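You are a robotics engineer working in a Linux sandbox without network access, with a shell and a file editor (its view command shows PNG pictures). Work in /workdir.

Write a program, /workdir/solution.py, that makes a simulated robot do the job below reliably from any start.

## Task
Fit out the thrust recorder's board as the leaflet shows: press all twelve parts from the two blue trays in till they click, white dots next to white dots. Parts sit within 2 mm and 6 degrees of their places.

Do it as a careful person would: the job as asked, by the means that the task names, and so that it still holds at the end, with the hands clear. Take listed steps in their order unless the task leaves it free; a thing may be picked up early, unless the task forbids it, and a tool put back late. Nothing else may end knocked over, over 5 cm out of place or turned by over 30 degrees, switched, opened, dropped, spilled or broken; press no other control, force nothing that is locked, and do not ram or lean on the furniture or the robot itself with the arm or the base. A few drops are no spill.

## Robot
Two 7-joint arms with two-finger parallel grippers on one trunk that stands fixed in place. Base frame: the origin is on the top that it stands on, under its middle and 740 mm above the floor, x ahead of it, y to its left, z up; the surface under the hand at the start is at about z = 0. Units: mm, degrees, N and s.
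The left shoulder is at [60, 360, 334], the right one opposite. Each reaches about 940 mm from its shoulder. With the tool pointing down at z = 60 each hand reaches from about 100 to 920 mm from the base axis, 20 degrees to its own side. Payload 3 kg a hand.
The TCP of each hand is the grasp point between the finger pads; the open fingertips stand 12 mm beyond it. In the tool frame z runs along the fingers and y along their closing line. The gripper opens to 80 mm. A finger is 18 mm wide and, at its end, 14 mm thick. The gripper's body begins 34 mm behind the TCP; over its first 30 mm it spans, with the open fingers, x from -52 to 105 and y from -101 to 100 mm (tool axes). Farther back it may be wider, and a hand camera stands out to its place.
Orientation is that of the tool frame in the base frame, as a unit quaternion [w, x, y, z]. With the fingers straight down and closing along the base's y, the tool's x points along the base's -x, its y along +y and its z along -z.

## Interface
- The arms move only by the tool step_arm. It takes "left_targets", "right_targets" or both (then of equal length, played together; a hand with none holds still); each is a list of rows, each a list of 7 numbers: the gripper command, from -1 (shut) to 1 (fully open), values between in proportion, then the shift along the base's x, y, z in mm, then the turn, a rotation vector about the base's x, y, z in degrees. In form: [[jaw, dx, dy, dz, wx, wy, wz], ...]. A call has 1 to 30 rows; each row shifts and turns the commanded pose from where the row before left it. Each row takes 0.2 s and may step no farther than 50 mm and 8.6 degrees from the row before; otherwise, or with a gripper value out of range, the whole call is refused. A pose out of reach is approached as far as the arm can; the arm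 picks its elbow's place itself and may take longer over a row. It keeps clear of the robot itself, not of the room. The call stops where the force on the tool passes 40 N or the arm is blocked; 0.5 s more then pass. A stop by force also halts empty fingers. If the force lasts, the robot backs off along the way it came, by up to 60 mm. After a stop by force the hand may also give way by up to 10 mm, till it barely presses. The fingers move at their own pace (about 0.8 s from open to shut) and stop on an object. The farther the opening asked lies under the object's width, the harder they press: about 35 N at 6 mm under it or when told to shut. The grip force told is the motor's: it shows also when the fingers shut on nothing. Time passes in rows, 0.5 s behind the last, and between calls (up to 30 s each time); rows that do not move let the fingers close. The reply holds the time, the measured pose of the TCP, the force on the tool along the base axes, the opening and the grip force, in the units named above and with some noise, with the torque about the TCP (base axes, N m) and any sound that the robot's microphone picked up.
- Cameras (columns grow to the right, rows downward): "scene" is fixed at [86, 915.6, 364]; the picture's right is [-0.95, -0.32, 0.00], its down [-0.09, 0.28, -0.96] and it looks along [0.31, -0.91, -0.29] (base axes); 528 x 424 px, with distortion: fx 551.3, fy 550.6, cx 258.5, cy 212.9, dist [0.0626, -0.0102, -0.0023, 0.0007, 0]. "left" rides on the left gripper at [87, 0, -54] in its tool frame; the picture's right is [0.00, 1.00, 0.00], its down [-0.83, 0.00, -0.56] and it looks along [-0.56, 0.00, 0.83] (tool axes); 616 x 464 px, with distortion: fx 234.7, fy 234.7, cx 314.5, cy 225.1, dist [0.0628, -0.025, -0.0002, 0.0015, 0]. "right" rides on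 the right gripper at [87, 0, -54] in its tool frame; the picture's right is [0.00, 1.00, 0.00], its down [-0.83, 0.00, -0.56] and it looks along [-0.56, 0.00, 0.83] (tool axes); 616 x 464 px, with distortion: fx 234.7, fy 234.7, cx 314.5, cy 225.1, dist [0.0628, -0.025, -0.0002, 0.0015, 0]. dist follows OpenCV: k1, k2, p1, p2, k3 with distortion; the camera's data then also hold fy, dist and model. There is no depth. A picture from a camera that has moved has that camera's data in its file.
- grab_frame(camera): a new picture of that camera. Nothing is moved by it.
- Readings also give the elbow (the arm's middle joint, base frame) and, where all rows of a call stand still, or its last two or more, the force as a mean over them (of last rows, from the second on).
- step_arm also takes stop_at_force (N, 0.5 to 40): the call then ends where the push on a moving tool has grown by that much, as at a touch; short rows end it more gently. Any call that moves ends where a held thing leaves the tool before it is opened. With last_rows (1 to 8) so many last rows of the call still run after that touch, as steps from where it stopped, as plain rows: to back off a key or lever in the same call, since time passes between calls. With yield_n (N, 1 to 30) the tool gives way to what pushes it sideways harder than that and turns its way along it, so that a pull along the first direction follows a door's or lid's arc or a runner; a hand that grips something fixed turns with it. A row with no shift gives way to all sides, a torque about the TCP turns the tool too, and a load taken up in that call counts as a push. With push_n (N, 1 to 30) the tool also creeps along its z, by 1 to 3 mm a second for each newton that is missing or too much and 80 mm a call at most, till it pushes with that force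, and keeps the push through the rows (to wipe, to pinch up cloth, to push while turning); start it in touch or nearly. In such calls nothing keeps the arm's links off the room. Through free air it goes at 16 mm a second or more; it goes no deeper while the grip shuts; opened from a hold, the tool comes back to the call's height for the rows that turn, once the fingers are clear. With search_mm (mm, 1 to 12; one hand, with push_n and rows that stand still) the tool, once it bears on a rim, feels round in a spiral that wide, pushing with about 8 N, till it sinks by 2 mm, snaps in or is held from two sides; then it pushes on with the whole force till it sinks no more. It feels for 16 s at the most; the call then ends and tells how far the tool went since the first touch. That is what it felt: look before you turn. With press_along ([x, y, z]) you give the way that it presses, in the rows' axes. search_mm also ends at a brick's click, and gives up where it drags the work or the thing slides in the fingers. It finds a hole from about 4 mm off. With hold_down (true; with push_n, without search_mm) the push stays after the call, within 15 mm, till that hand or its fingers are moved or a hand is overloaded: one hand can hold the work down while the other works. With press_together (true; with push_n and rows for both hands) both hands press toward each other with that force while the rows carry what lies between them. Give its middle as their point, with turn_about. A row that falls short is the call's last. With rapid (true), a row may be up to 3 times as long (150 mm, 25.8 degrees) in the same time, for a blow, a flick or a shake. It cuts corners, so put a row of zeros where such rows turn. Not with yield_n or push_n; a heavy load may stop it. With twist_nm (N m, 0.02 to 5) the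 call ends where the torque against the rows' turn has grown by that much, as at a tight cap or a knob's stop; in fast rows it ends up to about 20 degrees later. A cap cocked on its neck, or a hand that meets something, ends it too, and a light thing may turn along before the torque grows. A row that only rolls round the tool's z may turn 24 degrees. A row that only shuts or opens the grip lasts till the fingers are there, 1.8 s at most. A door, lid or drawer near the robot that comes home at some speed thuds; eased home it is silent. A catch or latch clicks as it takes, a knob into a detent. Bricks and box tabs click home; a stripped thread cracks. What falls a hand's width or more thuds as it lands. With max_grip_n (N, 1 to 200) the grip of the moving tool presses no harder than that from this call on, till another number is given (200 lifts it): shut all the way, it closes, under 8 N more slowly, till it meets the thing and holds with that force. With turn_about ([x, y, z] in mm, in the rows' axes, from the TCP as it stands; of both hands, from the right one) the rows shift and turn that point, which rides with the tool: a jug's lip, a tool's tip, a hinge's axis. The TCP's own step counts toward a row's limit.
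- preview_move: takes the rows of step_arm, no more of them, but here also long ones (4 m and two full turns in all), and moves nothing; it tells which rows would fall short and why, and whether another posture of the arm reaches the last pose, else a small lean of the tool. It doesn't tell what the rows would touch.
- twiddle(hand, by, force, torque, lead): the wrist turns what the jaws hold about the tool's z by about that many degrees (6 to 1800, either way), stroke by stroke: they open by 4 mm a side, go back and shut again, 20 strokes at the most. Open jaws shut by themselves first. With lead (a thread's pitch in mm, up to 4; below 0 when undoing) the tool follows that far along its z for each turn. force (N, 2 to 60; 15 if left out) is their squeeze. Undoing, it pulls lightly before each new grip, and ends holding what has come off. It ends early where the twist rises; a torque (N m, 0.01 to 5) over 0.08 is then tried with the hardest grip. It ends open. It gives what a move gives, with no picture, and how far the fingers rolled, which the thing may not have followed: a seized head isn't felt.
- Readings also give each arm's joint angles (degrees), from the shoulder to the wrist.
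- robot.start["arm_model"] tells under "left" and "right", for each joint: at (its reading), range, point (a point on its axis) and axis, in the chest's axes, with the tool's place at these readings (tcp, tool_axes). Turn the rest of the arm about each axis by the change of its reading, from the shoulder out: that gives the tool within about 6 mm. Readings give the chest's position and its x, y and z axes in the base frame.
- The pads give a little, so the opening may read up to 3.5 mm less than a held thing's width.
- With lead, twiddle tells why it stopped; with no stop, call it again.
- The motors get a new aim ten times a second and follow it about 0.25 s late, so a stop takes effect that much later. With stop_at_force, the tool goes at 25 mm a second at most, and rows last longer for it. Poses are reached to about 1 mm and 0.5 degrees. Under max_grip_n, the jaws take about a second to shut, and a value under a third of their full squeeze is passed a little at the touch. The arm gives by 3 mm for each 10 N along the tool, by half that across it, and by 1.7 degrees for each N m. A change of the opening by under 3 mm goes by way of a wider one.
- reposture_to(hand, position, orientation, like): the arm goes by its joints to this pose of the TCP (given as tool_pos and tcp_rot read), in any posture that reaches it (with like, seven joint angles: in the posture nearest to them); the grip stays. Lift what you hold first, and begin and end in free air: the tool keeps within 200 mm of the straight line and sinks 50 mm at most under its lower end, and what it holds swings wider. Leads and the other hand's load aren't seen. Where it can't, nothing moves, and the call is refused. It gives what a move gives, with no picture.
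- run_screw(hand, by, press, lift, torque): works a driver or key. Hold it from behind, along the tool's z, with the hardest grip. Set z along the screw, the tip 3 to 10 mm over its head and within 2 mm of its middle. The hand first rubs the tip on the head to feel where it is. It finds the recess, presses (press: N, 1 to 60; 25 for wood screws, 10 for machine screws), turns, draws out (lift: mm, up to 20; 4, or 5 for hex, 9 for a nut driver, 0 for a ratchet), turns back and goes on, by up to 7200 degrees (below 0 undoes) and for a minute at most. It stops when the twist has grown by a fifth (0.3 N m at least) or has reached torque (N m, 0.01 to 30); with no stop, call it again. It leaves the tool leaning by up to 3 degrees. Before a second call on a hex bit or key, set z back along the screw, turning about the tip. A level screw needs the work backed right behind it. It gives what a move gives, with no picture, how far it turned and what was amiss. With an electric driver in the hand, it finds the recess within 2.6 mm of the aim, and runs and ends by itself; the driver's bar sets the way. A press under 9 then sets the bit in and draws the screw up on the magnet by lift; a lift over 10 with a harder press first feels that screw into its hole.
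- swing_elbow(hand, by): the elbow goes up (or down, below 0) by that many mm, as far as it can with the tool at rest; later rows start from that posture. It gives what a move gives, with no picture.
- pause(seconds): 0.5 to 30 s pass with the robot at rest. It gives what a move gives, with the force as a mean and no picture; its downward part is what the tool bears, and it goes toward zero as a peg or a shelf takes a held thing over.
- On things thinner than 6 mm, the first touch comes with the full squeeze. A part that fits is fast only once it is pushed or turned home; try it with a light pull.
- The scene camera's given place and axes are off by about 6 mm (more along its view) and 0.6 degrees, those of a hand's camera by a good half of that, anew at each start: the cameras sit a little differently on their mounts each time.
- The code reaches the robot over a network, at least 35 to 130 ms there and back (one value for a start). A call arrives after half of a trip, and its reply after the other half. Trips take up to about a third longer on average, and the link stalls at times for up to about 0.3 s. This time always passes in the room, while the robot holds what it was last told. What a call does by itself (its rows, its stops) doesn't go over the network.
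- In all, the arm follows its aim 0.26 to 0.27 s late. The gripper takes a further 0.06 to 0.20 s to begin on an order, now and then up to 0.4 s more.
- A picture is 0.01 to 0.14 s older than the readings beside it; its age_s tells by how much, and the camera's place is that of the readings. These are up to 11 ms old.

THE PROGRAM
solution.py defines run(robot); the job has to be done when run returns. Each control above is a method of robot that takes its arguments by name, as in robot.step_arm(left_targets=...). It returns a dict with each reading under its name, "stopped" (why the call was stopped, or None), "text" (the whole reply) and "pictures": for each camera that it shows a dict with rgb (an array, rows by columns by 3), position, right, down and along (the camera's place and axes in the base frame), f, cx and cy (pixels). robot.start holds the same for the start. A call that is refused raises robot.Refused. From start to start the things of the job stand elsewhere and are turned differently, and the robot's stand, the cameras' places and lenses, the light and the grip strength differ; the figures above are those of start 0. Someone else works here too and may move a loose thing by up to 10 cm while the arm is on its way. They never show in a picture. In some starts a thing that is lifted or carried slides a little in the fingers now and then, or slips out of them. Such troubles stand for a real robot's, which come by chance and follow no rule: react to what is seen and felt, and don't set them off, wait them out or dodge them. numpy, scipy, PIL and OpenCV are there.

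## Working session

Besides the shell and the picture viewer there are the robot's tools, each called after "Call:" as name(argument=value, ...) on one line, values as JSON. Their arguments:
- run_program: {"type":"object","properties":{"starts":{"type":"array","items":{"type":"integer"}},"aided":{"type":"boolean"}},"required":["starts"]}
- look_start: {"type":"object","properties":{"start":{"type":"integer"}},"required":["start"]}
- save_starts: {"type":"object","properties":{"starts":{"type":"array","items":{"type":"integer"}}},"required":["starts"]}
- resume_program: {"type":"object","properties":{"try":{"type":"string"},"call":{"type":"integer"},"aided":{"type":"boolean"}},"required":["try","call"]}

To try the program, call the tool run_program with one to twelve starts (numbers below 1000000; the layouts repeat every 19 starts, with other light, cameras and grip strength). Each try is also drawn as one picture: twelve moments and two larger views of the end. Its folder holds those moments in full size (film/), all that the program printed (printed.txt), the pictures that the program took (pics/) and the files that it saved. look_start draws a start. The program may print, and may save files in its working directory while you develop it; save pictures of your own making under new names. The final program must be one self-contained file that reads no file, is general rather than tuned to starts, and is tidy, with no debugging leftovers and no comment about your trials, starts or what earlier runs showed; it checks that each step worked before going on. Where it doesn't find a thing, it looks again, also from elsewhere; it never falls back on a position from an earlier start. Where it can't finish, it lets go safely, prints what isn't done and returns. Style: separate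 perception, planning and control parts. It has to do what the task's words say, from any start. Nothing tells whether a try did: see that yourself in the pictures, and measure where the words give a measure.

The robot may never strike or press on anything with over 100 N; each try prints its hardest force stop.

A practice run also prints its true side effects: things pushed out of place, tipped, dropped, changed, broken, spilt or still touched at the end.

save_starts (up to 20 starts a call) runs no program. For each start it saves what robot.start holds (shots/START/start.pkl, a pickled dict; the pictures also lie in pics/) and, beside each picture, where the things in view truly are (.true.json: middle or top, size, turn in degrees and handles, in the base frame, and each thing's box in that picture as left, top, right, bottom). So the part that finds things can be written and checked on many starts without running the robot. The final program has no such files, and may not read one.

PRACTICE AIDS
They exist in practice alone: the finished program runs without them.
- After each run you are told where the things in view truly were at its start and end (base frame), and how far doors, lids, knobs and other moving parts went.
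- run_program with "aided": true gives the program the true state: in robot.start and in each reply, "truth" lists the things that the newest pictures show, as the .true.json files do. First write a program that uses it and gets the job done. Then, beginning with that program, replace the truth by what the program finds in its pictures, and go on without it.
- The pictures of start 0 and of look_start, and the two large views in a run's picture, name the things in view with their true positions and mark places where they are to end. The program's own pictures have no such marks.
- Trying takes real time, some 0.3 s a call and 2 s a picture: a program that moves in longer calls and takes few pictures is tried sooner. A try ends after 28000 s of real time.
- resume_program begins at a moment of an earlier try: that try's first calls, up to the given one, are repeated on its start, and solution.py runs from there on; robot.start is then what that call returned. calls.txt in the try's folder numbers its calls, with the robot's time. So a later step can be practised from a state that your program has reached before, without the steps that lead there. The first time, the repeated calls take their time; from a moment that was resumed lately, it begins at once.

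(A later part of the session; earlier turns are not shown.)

View /workdir/dev/scenes.png

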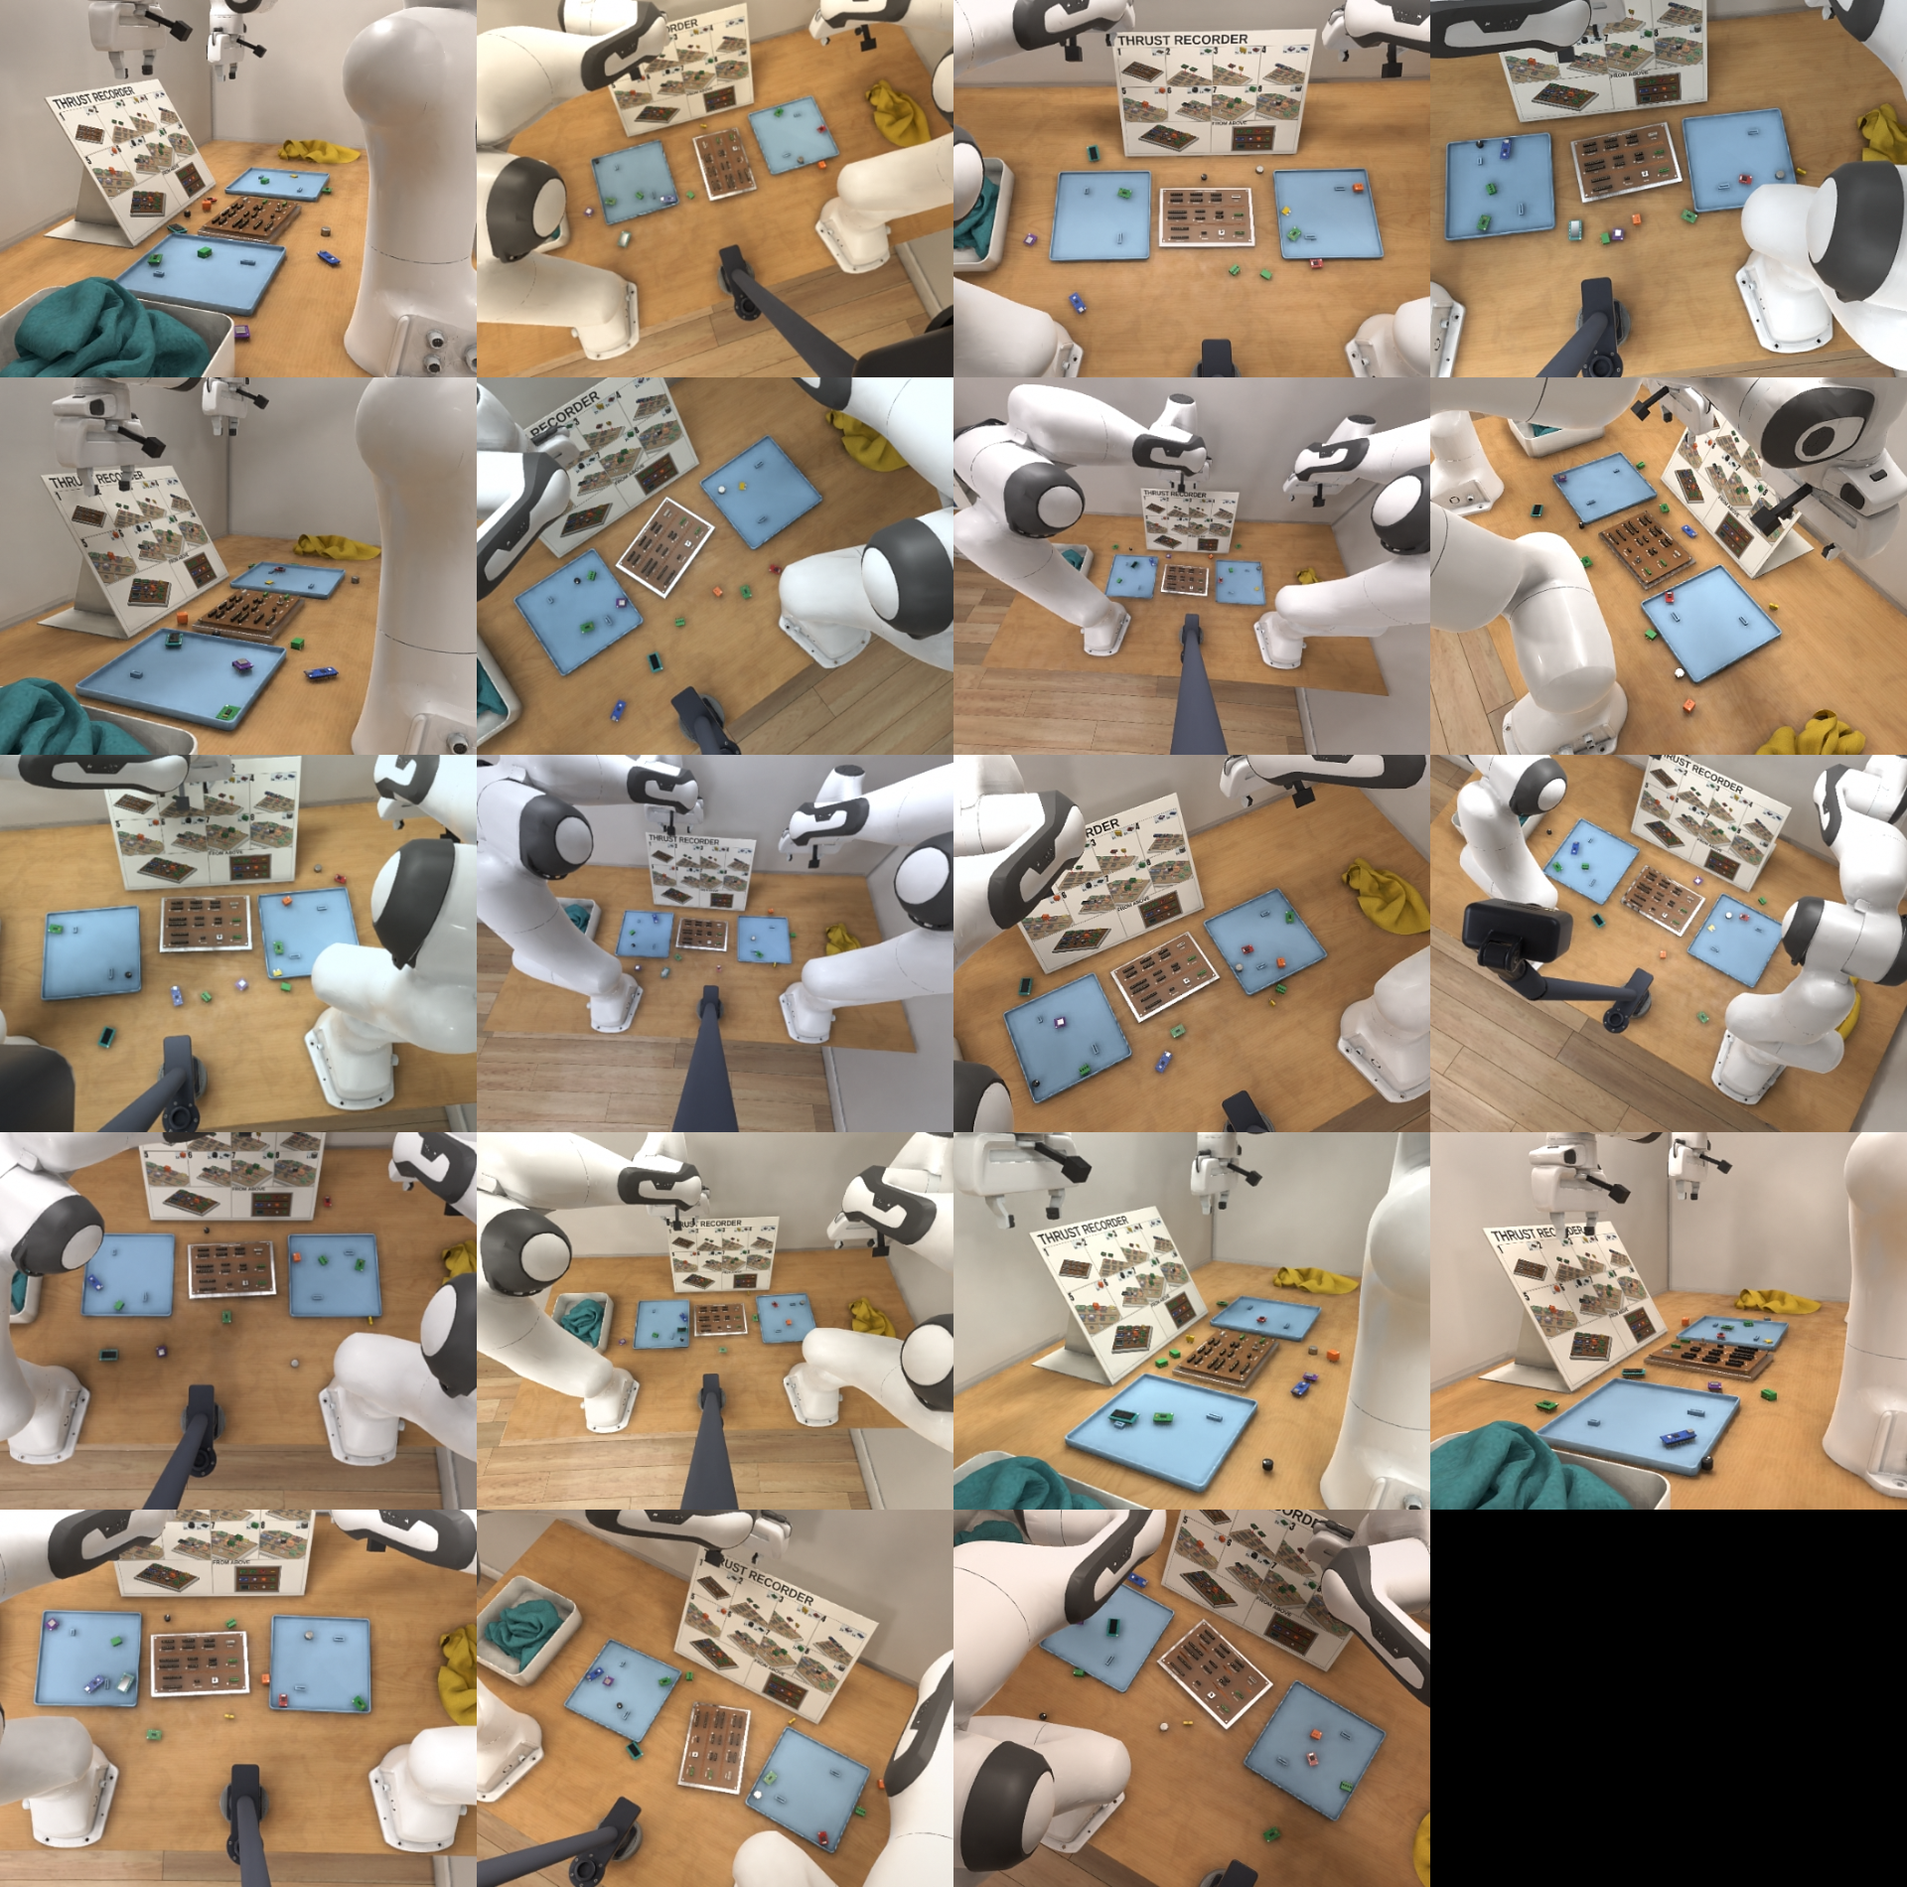

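```bash
cd /workdir; grep -E "carrier" dev/tab.txt; grep leaflet dev/tab.txt; grep -E "tray" dev/tab.txt | awk '{$1=$1};1' | cut -c1-80; for n in processor amplifier current clock display relay buzzer fuse plug knob; do echo $n $(grep $n dev/tab.txt | sed -E 's/.*\] (-?[0-9.]+) ([0-9]+) \[([-0-9.]+), ([0-9.]+)\]/\2(\3-\4)/; s/\.0//g'); done; awk '{print $1,$2,$3}' dev/tab.txt | sort | uniq -c | sort -rn | head -30
```

```text
    recorder carrier board     [356.0, 4.0, 18.0] [216.0, 146.0, 36.0] -94.0 0 [0.0, 36.0]
    recorder carrier board     [338.0, -80.0, 18.0] [216.0, 146.0, 36.0] -3.0 0 [0.0, 36.0]
    recorder carrier board     [354.0, 6.0, 18.0] [216.0, 146.0, 36.0] -91.0 0 [0.0, 36.0]
    recorder carrier board     [338.0, -72.0, 18.0] [216.0, 146.0, 36.0] -84.0 0 [0.0, 36.0]
    recorder carrier board     [365.0, 40.0, 18.0] [216.0, 146.0, 36.0] -90.0 0 [0.0, 36.0]
    recorder carrier board     [378.0, -159.0, 18.0] [216.0, 146.0, 36.0] -69.0 0 [0.0, 36.0]
    recorder carrier board     [258.0, 40.0, 18.0] [216.0, 146.0, 36.0] -92.0 0 [0.0, 36.0]
    recorder carrier board     [351.0, -65.0, 18.0] [216.0, 146.0, 36.0] -86.0 0 [0.0, 36.0]
    recorder carrier board     [362.0, -73.0, 18.0] [216.0, 146.0, 36.0] -94.0 0 [0.0, 36.0]
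    recorder carrier board     [324.0, 48.0, 18.0] [216.0, 146.0, 36.0] -93.0 0 [0.0, 36.0]
    recorder carrier board     [392.0, -9.0, 18.0] [216.0, 146.0, 36.0] -87.0 0 [0.0, 36.0]
    recorder carrier board     [313.0, 88.0, 18.0] [216.0, 146.0, 36.0] -92.0 0 [0.0, 36.0]
    recorder carrier board     [379.0, -60.0, 18.0] [216.0, 146.0, 36.0] -87.0 0 [0.0, 36.0]
    recorder carrier board     [326.0, -45.0, 18.0] [216.0, 146.0, 36.0] -89.0 0 [0.0, 36.0]
    recorder carrier board     [365.0, 90.0, 18.0] [216.0, 146.0, 36.0] -90.0 0 [0.0, 36.0]
    recorder carrier board     [362.0, 103.0, 18.0] [216.0, 146.0, 36.0] -6.0 0 [0.0, 36.0]
    recorder carrier board     [306.0, 101.0, 18.0] [216.0, 146.0, 36.0] -87.0 0 [0.0, 36.0]
    recorder carrier board     [292.0, -79.0, 18.0] [216.0, 146.0, 36.0] -159.0 0 [0.0, 36.0]
    recorder carrier board     [394.0, 240.0, 18.0] [216.0, 146.0, 36.0] -106.0 0 [0.0, 36.0]
    thrust recorder leaflet    [615.0, -10.0, 133.0] [420.0, 193.0, 265.0] -90.0 0 [0.0, 265.0]
    thrust recorder leaflet    [611.0, -32.0, 133.0] [420.0, 193.0, 265.0] -91.0 0 [0.0, 265.0]
    thrust recorder leaflet    [615.0, -10.0, 133.0] [420.0, 193.0, 265.0] -90.0 0 [0.0, 265.0]
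    thrust recorder leaflet    [560.0, -58.0, 133.0] [420.0, 193.0, 265.0] -89.0 0 [0.0, 265.0]
    thrust recorder leaflet    [606.0, 19.0, 133.0] [420.0, 193.0, 265.0] -90.0 0 [0.0, 265.0]
    thrust recorder leaflet    [602.0, -140.0, 133.0] [420.0, 193.0, 265.0] -89.0 0 [0.0, 265.0]
    thrust recorder leaflet    [515.0, 40.0, 133.0] [420.0, 193.0, 265.0] -90.0 0 [0.0, 265.0]
    thrust recorder leaflet    [611.0, -67.0, 133.0] [420.0, 193.0, 265.0] -91.0 0 [0.0, 265.0]
    thrust recorder leaflet    [563.0, -96.0, 133.0] [420.0, 193.0, 265.0] -92.0 0 [0.0, 265.0]
    thrust recorder leaflet    [558.0, 70.0, 133.0] [420.0, 193.0, 265.0] -92.0 0 [0.0, 265.0]
    thrust recorder leaflet    [615.0, 25.0, 133.0] [420.0, 193.0, 265.0] -92.0 0 [0.0, 265.0]
    thrust recorder leaflet    [562.0, 87.0, 133.0] [420.0, 193.0, 265.0] -89.0 0 [0.0, 265.0]
    thrust recorder leaflet    [615.0, -60.0, 133.0] [420.0, 193.0, 265.0] -90.0 0 [0.0, 265.0]
    thrust recorder leaflet    [565.0, -60.0, 133.0] [420.0, 193.0, 265.0] -90.0 0 [0.0, 265.0]
    thrust recorder leaflet    [606.0, 79.0, 133.0] [420.0, 193.0, 265.0] -90.0 0 [0.0, 265.0]
    thrust recorder leaflet    [615.0, 140.0, 133.0] [420.0, 193.0, 265.0] -90.0 0 [0.0, 265.0]
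    thrust recorder leaflet    [567.0, 77.0, 133.0] [420.0, 193.0, 265.0] -89.0 0 [0.0, 265.0]
    thrust recorder leaflet    [565.0, -60.0, 133.0] [420.0, 193.0, 265.0] -90.0 0 [0.0, 265.0]
    thrust recorder leaflet    [615.0, 240.0, 133.0] [420.0, 193.0, 265.0] -90.0 0 [0.0, 265.0]
blue parts tray [365.0, -265.0, 7.0] [220.0, 220.0, 14.0] -90.0 0 [0.0, 14.0]
blue parts tray [365.0, -315.0, 7.0] [220.0, 220.0, 14.0] -90.0 0 [0.0, 14.0]
blue parts tray [361.0, -268.0, 7.0] [220.0, 220.0, 14.0] -90.0 0 [0.0, 14.0]
blue module tray [365.0, 245.0, 7.0] [220.0, 220.0, 14.0] -90.0 0 [0.0, 14.0]
blue module tray [315.0, 195.0, 7.0] [220.0, 220.0, 14.0] -90.0 0 [0.0, 14.0]
blue module tray [365.0, 295.0, 7.0] [220.0, 220.0, 14.0] -90.0 0 [0.0, 14.0]
blue parts tray [365.0, -215.0, 7.0] [220.0, 220.0, 14.0] -90.0 0 [0.0, 14.0]
blue module tray [365.0, 95.0, 7.0] [220.0, 220.0, 14.0] -90.0 0 [0.0, 14.0]
blue parts tray [360.0, -432.0, 7.0] [220.0, 220.0, 14.0] -89.0 0 [0.0, 14.0]
blue parts tray [265.0, -215.0, 7.0] [220.0, 220.0, 14.0] -90.0 0 [0.0, 14.0]
blue module tray [365.0, 195.0, 7.0] [220.0, 220.0, 14.0] -90.0 0 [0.0, 14.0]
blue parts tray [365.0, -315.0, 7.0] [220.0, 220.0, 14.0] -90.0 0 [0.0, 14.0]
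blue parts tray [315.0, -315.0, 7.0] [220.0, 220.0, 14.0] -90.0 0 [0.0, 14.0]
blue parts tray [315.0, -215.0, 7.0] [220.0, 220.0, 14.0] -90.0 0 [0.0, 14.0]
blue module tray [315.0, 295.0, 7.0] [220.0, 220.0, 14.0] -90.0 0 [0.0, 14.0]
blue parts tray [365.0, -265.0, 7.0] [220.0, 220.0, 14.0] -90.0 0 [0.0, 14.0]
blue module tray [365.0, 245.0, 7.0] [220.0, 220.0, 14.0] -90.0 0 [0.0, 14.0]
blue module tray [315.0, 345.0, 7.0] [220.0, 220.0, 14.0] -90.0 0 [0.0, 14.0]
blue parts tray [365.0, -315.0, 7.0] [220.0, 220.0, 14.0] -90.0 0 [0.0, 14.0]
blue parts tray [326.0, -319.0, 7.0] [220.0, 220.0, 14.0] -88.0 0 [0.0, 14.0]
blue module tray [315.0, 195.0, 7.0] [220.0, 220.0, 14.0] -90.0 0 [0.0, 14.0]
blue parts tray [365.0, -165.0, 7.0] [220.0, 220.0, 14.0] -90.0 0 [0.0, 14.0]
blue module tray [365.0, 345.0, 7.0] [220.0, 220.0, 14.0] -90.0 0 [0.0, 14.0]
blue parts tray [365.0, -115.0, 7.0] [220.0, 220.0, 14.0] -90.0 0 [0.0, 14.0]
blue module tray [365.0, 395.0, 7.0] [220.0, 220.0, 14.0] -90.0 0 [0.0, 14.0]
blue parts tray [310.0, -167.0, 7.0] [220.0, 220.0, 14.0] -92.0 0 [0.0, 14.0]
blue module tray [315.0, 345.0, 7.0] [220.0, 220.0, 14.0] -90.0 0 [0.0, 14.0]
blue parts tray [315.0, -315.0, 7.0] [220.0, 220.0, 14.0] -90.0 0 [0.0, 14.0]
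blue module tray [365.0, 495.0, 7.0] [220.0, 220.0, 14.0] -90.0 0 [0.0, 14.0]
blue parts tray [353.0, -23.0, 7.0] [220.0, 220.0, 14.0] -93.0 0 [0.0, 14.0]
processor 0(0-13) 0(4-17) 0(0-13) 0(4-17) 0(0-13) 0(0-13) 0(4-17) 0(0-13) 0(0-13) 0(4-17) 0(0-13) 0(4-17) 0(4-17) 0(4-17) 0(0-13) 0(4-17) 0(4-17) 0(4-17) 0(0-13)
amplifier 0(4-15) 0(0-11) 0(4-15) 0(4-15) 0(4-15) 0(4-15) 0(4-15) 0(0-11) 0(4-15) 0(0-11) 0(4-15) 0(0-11) 0(0-11) 0(0-11) 0(0-11) 0(0-11) 0(4-15) 0(4-15) 0(0-11) 0(4-15) 0(0-11) 0(4-15) 0(4-15) 0(0-11) 0(0-11) 0(4-15) 0(0-11) 0(0-11) 0(4-15) 0(0-11) 0(0-11) 0(4-15) 0(0-11) 0(4-15) 0(4-15) 0(4-15) 0(0-11) 0(0-11)
current 0(0-13) 0(4-17) 0(0-13) 0(4-17) 0(4-17) 0(0-13) 0(4-17) 0(4-17) 0(0-13) 0(0-13) 0(4-17) 0(4-17) 0(0-13) 0(4-17) 0(4-17) 0(4-17) 0(4-17) 0(4-17) 0(4-17)
clock 0(0-13) 0(0-13) 0(0-13) 0(0-13) 1(6-19) 0(4-17) 0(0-13) 0(4-17) 0(0-13) 0(0-13) 0(4-17) 0(0-13) 0(0-13) 0(0-13) 0(0-13) 0(0-13) 0(4-17) 0(4-17) 180(4-17)
display 0(0-11) 0(0-11) 0(0-11) 0(0-11) 0(4-15) 0(0-11) 0(4-15) 0(0-11) 0(0-11) 0(0-11) 0(0-11) 0(0-11) 0(0-11) 0(4-15) 0(4-15) 0(0-11) 0(4-15) 0(0-11) 0(4-15)
relay 0(0-21) 0(0-21) 0(4-25) 0(0-21) 0(0-21) 0(0-21) 0(0-21) 0(0-21) 0(4-25) 0(0-21) 0(4-25) 0(0-21) 0(4-25) 0(4-25) 0(0-21) 0(0-21) 0(0-21) 0(0-21) 0(4-25)
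buzzer 0(0-15) 90(3-19) 0(0-15) 0(4-19) 0(0-15) 0(4-19) 0(0-15) 0(0-15) 0(4-19) 0(4-19) 0(0-15) 0(0-15) 0(0-15) 0(0-15) 0(0-15) 0(4-19) 0(0-15)
fuse 87(3-9) 0(0-17) 87(3-9) 0(0-17) 87(3-9) 87(3-9) 0(0-17) 87(3-9) 88(-1-19) 87(3-9) 0(0-17) 0(0-17) 0(0-17) 87(3-9) 0(0-17) 0(0-17) 0(0-17)
plug 90(4-16) 90(4-16) 90(0-12) 90(4-16) 90(0-12) 90(0-12) 90(0-12) 90(4-16) 90(0-12) 90(0-12) 90(0-12) 90(4-16) 90(4-16) 90(4-16) 90(0-12) 90(0-12) 90(0-12) 90(0-12) 90(0-12) 90(4-16) 90(0-12) 90(4-16) 90(0-12) 90(4-16) 90(4-16) 90(4-16) 90(0-12) 90(4-16) 90(0-12) 90(0-12) 90(4-16) 90(0-12) 90(0-12) 90(4-16) 90(0-12) 90(0-12) 90(4-16) 10(-1-21)
knob 0(0-15) 0(4-19) 0(0-15) 0(4-19) 0(0-15) 0(4-19) 0(4-19) 0(0-15) 0(0-15) 0(4-19) 0(4-19) 0(4-19) 0(0-15) 0(4-19) 0(0-15) 0(0-15) 0(4-19) 0(4-19) 0(0-15)
     38 green terminal plug
     38 green amplifier module
     19 thrust recorder leaflet
     19 teal display module
     19 silver menu knob
     19 red current module
     19 recorder carrier board
     19 purple clock module
     19 blue processor module
     17 blue parts tray
     13 blue module tray
      5 yellow duster [291.0,
      3 yellow duster [341.0,
      2 black buzzer [412.0,
      1 yellow fuse [502.0,
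      1 yellow fuse [478.0,
      1 yellow fuse [472.0,
      1 yellow fuse [447.0,
      1 yellow fuse [442.0,
      1 yellow fuse [398.0,
      1 yellow fuse [397.0,
      1 yellow fuse [365.0,
      1 yellow fuse [346.0,
      1 yellow fuse [309.0,
      1 yellow fuse [278.0,
      1 yellow fuse [268.0,
      1 yellow fuse [267.0,
      1 yellow fuse [243.0,
      1 yellow fuse [220.0,
      1 yellow fuse [216.0,
```

View /workdir/shots/2/pics/000_left.png

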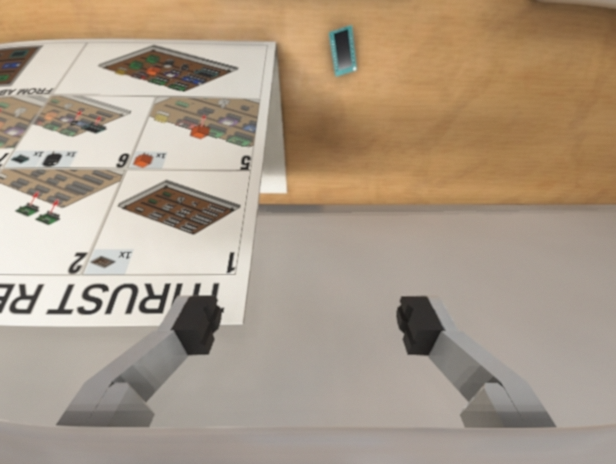

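```bash
cd /workdir; cat > dev/base.py <<'E'
import numpy as np, cv2, pickle, json
from scipy.spatial.transform import Rotation as Rot
def quat2R(q): return Rot.from_quat([q[1],q[2],q[3],q[0]]).as_matrix()
DOWN=np.diag([-1.,1,-1])
def Rz(a): return Rot.from_euler('z',a,degrees=True).as_matrix()
def Ry(a): return Rot.from_euler('y',a,degrees=True).as_matrix()
def Rx(a): return Rot.from_euler('x',a,degrees=True).as_matrix()
CAM=np.array([87,0,-54.]); ALONG=np.array([-.562,0,.827])
class B:
    def __init__(s,robot):
        s.r=robot; s.last=robot.start; s.jaw={'left':1,'right':1}; s.n=0
    def pose(s,h): return np.array(s.last[h+'_tool_pos'],float),quat2R(s.last[h+'_tcp_rot'])
    def go(s,h,p,R=None,jaw=None,step=45,**kw):
        p0,R0=s.pose(h)
        if R is None: R=R0
        if jaw is not None: s.jaw[h]=jaw
        d=np.array(p,float)-p0; w=Rot.from_matrix(R@R0.T).as_rotvec(degrees=True)
        n=int(max(1,np.ceil(np.linalg.norm(d)/step),np.ceil(np.linalg.norm(w)/8)))
        rows=[[s.jaw[h],*map(float,d/n),*map(float,w/n)]]*n
        while rows:
            s.last=s.r.step_arm(**{h+'_targets':rows[:30]},**kw); rows=rows[30:]
            if s.last['stopped']: print('STOP',s.last['stopped']); break
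        p1,R1=s.pose(h)
        print(h,'go',np.round(p,1),'err',np.round(p1-p,1),np.round(Rot.from_matrix(R1@R.T).as_rotvec(degrees=True),2),'F',s.last[h+'_ft_force'],'w',s.last[h+'_gripper_width'],list(s.last.get('pictures',{})))
        return s.last
    def shot(s,cam,name):
        r=s.r.grab_frame(camera=cam)
        pic=r['pictures'][cam]
        cv2.imwrite(name+'.png',pic['rgb'][:,:,::-1])
        pickle.dump({'pic':pic,'truth':r.get('truth'),'last':{k:v for k,v in s.last.items() if k not in('pictures','arm_model')}},open(name+'.pkl','wb'))
        return r
    def look(s,h,target,dist,R):
        p=np.array(target,float)-R@ALONG*dist-R@CAM
        return s.go(h,p,R)
E
cat dev/base.py > solution.py; cat >> solution.py <<'E'
def run(robot):
    b=B(robot)
    print(robot.start['truth'])
    r=b.go('left',[400,105,309])
    print(r['text']); print(r.keys())
    R=Ry(-22)@DOWN
    for i,(y,z) in enumerate([(130,190),(10,190),(130,80),(10,80)]):
        x=520+z*0.6
        b.look('left',[x,y-20,z],165,R); r=b.shot('left',f'leafL{i}')
    print(r['text']); print(r.keys())
    b.go('left',[300,100,250],DOWN)
    b.look('left',[356,4,25],220,Ry(20)@DOWN); b.shot('left','boardA')
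    b.look('left',[356,50,25],150,Ry(25)@DOWN); b.shot('left','boardB')
    b.look('left',[356,-40,25],150,Ry(25)@DOWN); b.shot('left','boardC')
    b.go('left',[300,300,250],DOWN)
    b.go('right',[400,-300,260])
    for i,(y,z) in enumerate([(-130,190),(-130,80)]):
        x=520+z*0.6
        b.look('right',[x,y,z],165,R); r=b.shot('right',f'leafR{i}')
E
```

```text
(no output)
```

Call:
run_program(starts=[0], aided=true)

```text
start 0: the program ran to its end; ended at 25 s after 22 calls; force stops 0; side effects: none; picture: runs/003_start0/film.png
truly, at the start (base frame, mm): recorder carrier board middle [356.0, 4.0, 18.0], turned -94.0 degrees; blue processor module middle [183.0, 145.0, 6.0], turned 132.0 degrees; green amplifier module middle [452.0, 246.0, 9.0], turned -74.0 degrees; green amplifier module middle [242.0, -242.0, 5.0], turned -92.0 degrees; red current module middle [481.0, -83.0, 6.0], turned 45.0 degrees; purple clock module middle [255.0, 399.0, 6.0], turned 114.0 degrees; teal display module middle [479.0, 103.0, 6.0], turned -38.0 degrees; orange relay middle [471.0, -32.0, 10.0], turned -156.0 degrees; black buzzer middle [492.0, 25.0, 8.0], turned 59.0 degrees; yellow fuse middle [346.0, -340.0, 6.0], turned -39.0 degrees; green terminal plug middle [405.0, -263.0, 10.0], turned -103.0 degrees; green terminal plug middle [382.0, 196.0, 10.0], turned 71.0 degrees; silver menu knob middle [205.0, 29.0, 8.0], turned 47.0 degrees; thrust recorder leaflet middle [615.0, -10.0, 133.0], turned -90.0 degrees; blue parts tray middle [365.0, -265.0, 7.0], turned -90.0 degrees; yellow duster middle [341.0, -594.0, 17.0]
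truly, at the end (base frame, mm): recorder carrier board middle [356.0, 4.0, 18.0], turned -94.0 degrees; blue processor module middle [183.0, 145.0, 6.0], turned 132.0 degrees; green amplifier module middle [452.0, 246.0, 9.0], turned -74.0 degrees; green amplifier module middle [242.0, -242.0, 5.0], turned -92.0 degrees; red current module middle [481.0, -83.0, 6.0], turned 45.0 degrees; purple clock module middle [255.0, 399.0, 6.0], turned 114.0 degrees; teal display module middle [479.0, 103.0, 6.0], turned -38.0 degrees; orange relay middle [471.0, -32.0, 10.0], turned -156.0 degrees; black buzzer middle [492.0, 25.0, 8.0], turned 59.0 degrees; yellow fuse middle [346.0, -340.0, 6.0], turned -39.0 degrees; green terminal plug middle [405.0, -263.0, 10.0], turned -103.0 degrees; green terminal plug middle [382.0, 196.0, 10.0], turned 71.0 degrees; silver menu knob middle [205.0, 29.0, 8.0], turned 47.0 degrees; thrust recorder leaflet middle [615.0, -10.0, 133.0], turned -90.0 degrees; blue module tray middle [365.0, 245.0, 7.0], turned -90.0 degrees; blue parts tray middle [365.0, -265.0, 7.0], turned -90.0 degrees
_z': 60.0}]
left go [400 105 309] err [-0.4 -0.7 -0.2] [0. 0. 0.] F [0.1, 0.3, -0.3] w 80.3 []
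t: 2.2
left_tool_pos: [399.6, 104.3, 308.8]
left_tcp_rot: [0.0, 0.0, 1.0, 0.0]
left_ft_force: [0.1, 0.3, -0.3]
left_torque: [-0.01, 0.01, -0.01]
left_gripper_width: 80.3
left_gripper_force: 0.1
left_joint angles: [26.8, -19.9, 9.8, 143.2, 4.0, 56.6, 33.8]
left_elbow: [23.5, 361.8, 659.3]
right_tool_pos: [552.2, -402.7, 261.7]
right_tcp_rot: [0.0, 0.0, 1.0, 0.0]
right_ft_force: [0.3, -0.4, 0.3]
right_torque: [0.01, 0.03, 0.02]
right_gripper_width: 80.1
right_gripper_force: 0.0
right_joint angles: [-5.3, -4.0, 0.3, 134.4, 0.0, 49.6, -5.0]
right_elbow: [120.1, -364.3, 654.9]
left joints allow a turn about the tool's z of: [290.0, -90.0]
chest position: [-0.1, 0.0, 333.8]
chest axes: [[1.0, 0.0, 0.0], [0.0, 1.0, 0.0], [0.0, 0.0, 1.0]]
dict_keys(['stopped', 'text', 't', 'left_tool_pos', 'left_tcp_rot', 'left_ft_force', 'left_torque', 'left_gripper_width', 'left_gripper_force', 'left_joint angles', 'left_elbow', 'right_tool_pos', 'right_tcp_rot', 'right_ft_force', 'right_torque', 'right_gripper_width', 'right_gripper_force', 'right_joint angles', 'right_elbow', "left joints allow a turn about the tool's z of", 'chest position', 'chest axes', 'truth', 'pictures'])
left go [597.8 110.  264.3] err [-0.7  1.8  0.9] [0.11 0.32 0.02] F [-0.1, -0.5, -0.9] w 80.3 []
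left go [597.8 -10.  264.3] err [2.5 0.2 0.3] [-0.18 -0.37 -0.27] F [0.7, -0.4, 0.5] w 80.3 []
left go [531.8 110.  154.3] err [ 0.3 -0.8 -1.1] [-0.04 -0.26  0.23] F [-0.4, 0.0, 0.0] w 80.3 []
left go [531.8 -10.  154.3] err [-2.7  0.8  0.1] [0.11 0.57 0.02] F [0.1, -0.6, 1.1] w 80.3 []
taken
dict_keys(['stopped', 'text', 'taken', 'truth', 'pictures'])
left go [300 100 250] err [ 1.4 -2.6  0.1] [ 0.   -0.57 -0.23] F [0.1, -0.6, -0.2] w 80.3 []
left go [365.3   4.  157.8] err [ 1.   0.5 -1.3] [0.02 0.04 0.11] F [-0.3, -0.8, -0.1] w 80.3 []
left go [388.1  50.   87.3] err [-2.1  0.5 -1.2] [0.02 0.41 0.11] F [-0.3, 0.0, -0.8] w 80.3 []
left go [388.1 -40.   87.3] err [1.7 0.  1.8] [ 0.22 -0.18 -0.05] F [-0.2, -0.1, 0.0] w 80.3 []
left go [300 300 250] err [-2.8  0.8  0.9] [-0.23  0.23 -0.11] F [0.3, -0.3, -0.7] w 80.3 []
right go [ 400 -300  260] err [ 0.  -0.8 -0.8] [-0.11 -0.23  0.  ] F [-0.4, 0.2, 0.2] w 80.1 []
right go [ 597.8 -130.   264.3] err [-0.1  1.7  0.5] [ 0.04  0.55 -0.23] F [-0.1, -0.2, -0.4] w 80.1 []
right go [ 531.8 -130.   154.3] err [ 0.2 -1.2  1.9] [ 0.25 -0.26  0.52] F [0.5, 0.5, -0.6] w 80.1 []
```

```bash
cd /workdir; ls -R runs/003_start0 | head -70; cat runs/003_start0/calls.txt | cut -c1-200; head -c 1500 runs/003_start0/printed.txt; cd runs/003_start0; python3 -c "
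import cv2,numpy as np,glob
def f(n): 
    p=glob.glob('**/'+n+'.png',recursive=True)[0]
    return cv2.resize(cv2.imread(p)[::-1,::-1],None,fx=2,fy=2,interpolation=cv2.INTER_CUBIC)
for n in ['leafL0','leafL1','leafL2','leafL3','leafR0','leafR1','boardA','boardB','boardC']: cv2.imwrite('/workdir/dev/'+n+'.png',f(n))
"
```

```text
runs/003_start0:
boardA.pkl
boardA.png
boardB.pkl
boardB.png
boardC.pkl
boardC.png
calls.txt
film
film.png
leafL0.pkl
leafL0.png
leafL1.pkl
leafL1.png
leafL2.pkl
leafL2.png
leafL3.pkl
leafL3.png
leafR0.pkl
leafR0.png
leafR1.pkl
leafR1.png
pics
printed.txt
solution.py

runs/003_start0/film:
00_0s.png
01_0s.png
02_6s.png
03_6s.png
04_6s.png
05_12s.png
06_12s.png
07_20s.png
08_20s.png
09_20s.png
10_25s.png
11_25s.png

runs/003_start0/pics:
000_left.json
000_left.png
000_right.json
000_right.png
000_scene.json
000_scene.png
003_left.json
003_left.png
006_left.json
006_left.png
008_left.json
008_left.png
010_left.json
010_left.png
014_left.json
014_left.png
016_left.json
016_left.png
018_left.json
018_left.png
023_right.json
023_right.png
025_right.json
025_right.png
1 2.2 s step_arm
2 3.8 s step_arm
3 3.9 s grab_frame
4 6.0 s step_arm
5 6.0 s grab_frame
6 7.5 s step_arm
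7 7.6 s grab_frame
8 8.8 s step_arm
9 8.9 s grab_frame
10 11.8 s step_arm
11 14.0 s step_arm
12 14.1 s grab_frame
13 15.3 s step_arm
14 15.3 s grab_frame
15 16.7 s step_arm
16 16.8 s grab_frame
17 19.9 s step_arm
18 21.6 s step_arm
19 23.4 s step_arm
20 23.5 s grab_frame
21 24.9 s step_arm
22 24.9 s grab_frame
[{'name': 'recorder carrier board', 'centre': [356.0, 4.0, 18.0], 'size': [216.0, 146.0, 36.0], 'yaw': -94.0, 'tilt': 0, 'foot_top_z': [0.0, 36.0]}, {'name': 'blue processor module', 'centre': [183.0, 145.0, 6.0], 'size': [44.0, 19.0, 13.0], 'yaw': 132.0, 'tilt': 0, 'foot_top_z': [0.0, 13.0]}, {'name': 'green amplifier module', 'centre': [452.0, 246.0, 9.0], 'size': [30.0, 20.0, 11.0], 'yaw': -74.0, 'tilt': 0, 'foot_top_z': [4.0, 15.0]}, {'name': 'green amplifier module', 'centre': [242.0, -242.0, 5.0], 'size': [30.0, 20.0, 11.0], 'yaw': -92.0, 'tilt': 0, 'foot_top_z': [0.0, 11.0]}, {'name': 'red current module', 'centre': [481.0, -83.0, 6.0], 'size': [26.0, 18.0, 13.0], 'yaw': 45.0, 'tilt': 0, 'foot_top_z': [0.0, 13.0]}, {'name': 'purple clock module', 'centre': [255.0, 399.0, 6.0], 'size': [24.0, 22.0, 13.0], 'yaw': 114.0, 'tilt': 0, 'foot_top_z': [0.0, 13.0]}, {'name': 'teal display module', 'centre': [479.0, 103.0, 6.0], 'size': [42.0, 26.0, 11.0], 'yaw': -38.0, 'tilt': 0, 'foot_top_z': [0.0, 11.0]}, {'name': 'orange relay', 'centre': [471.0, -32.0, 10.0], 'size': [19.0, 16.0, 20.0], 'yaw': -156.0, 'tilt': 0, 'foot_top_z': [0.0, 21.0]}, {'name': 'black buzzer', 'centre': [492.0, 25.0, 8.0], 'size': [14.0, 14.0, 15.0], 'yaw': 59.0, 'tilt': 0, 'foot_top_z': [0.0, 15.0]}, {'name': 'yellow fuse', 'centre': [346.0, -340.0, 6.0], 'size': [19.0, 5.0, 17.0], 'yaw': -39.0, 'tilt': 87, 'foot_top_z': [3.0, 9.0]}, {'name': 'green terminal plug', 'centre': [405.0, -263.0, 10.0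], 'size
```

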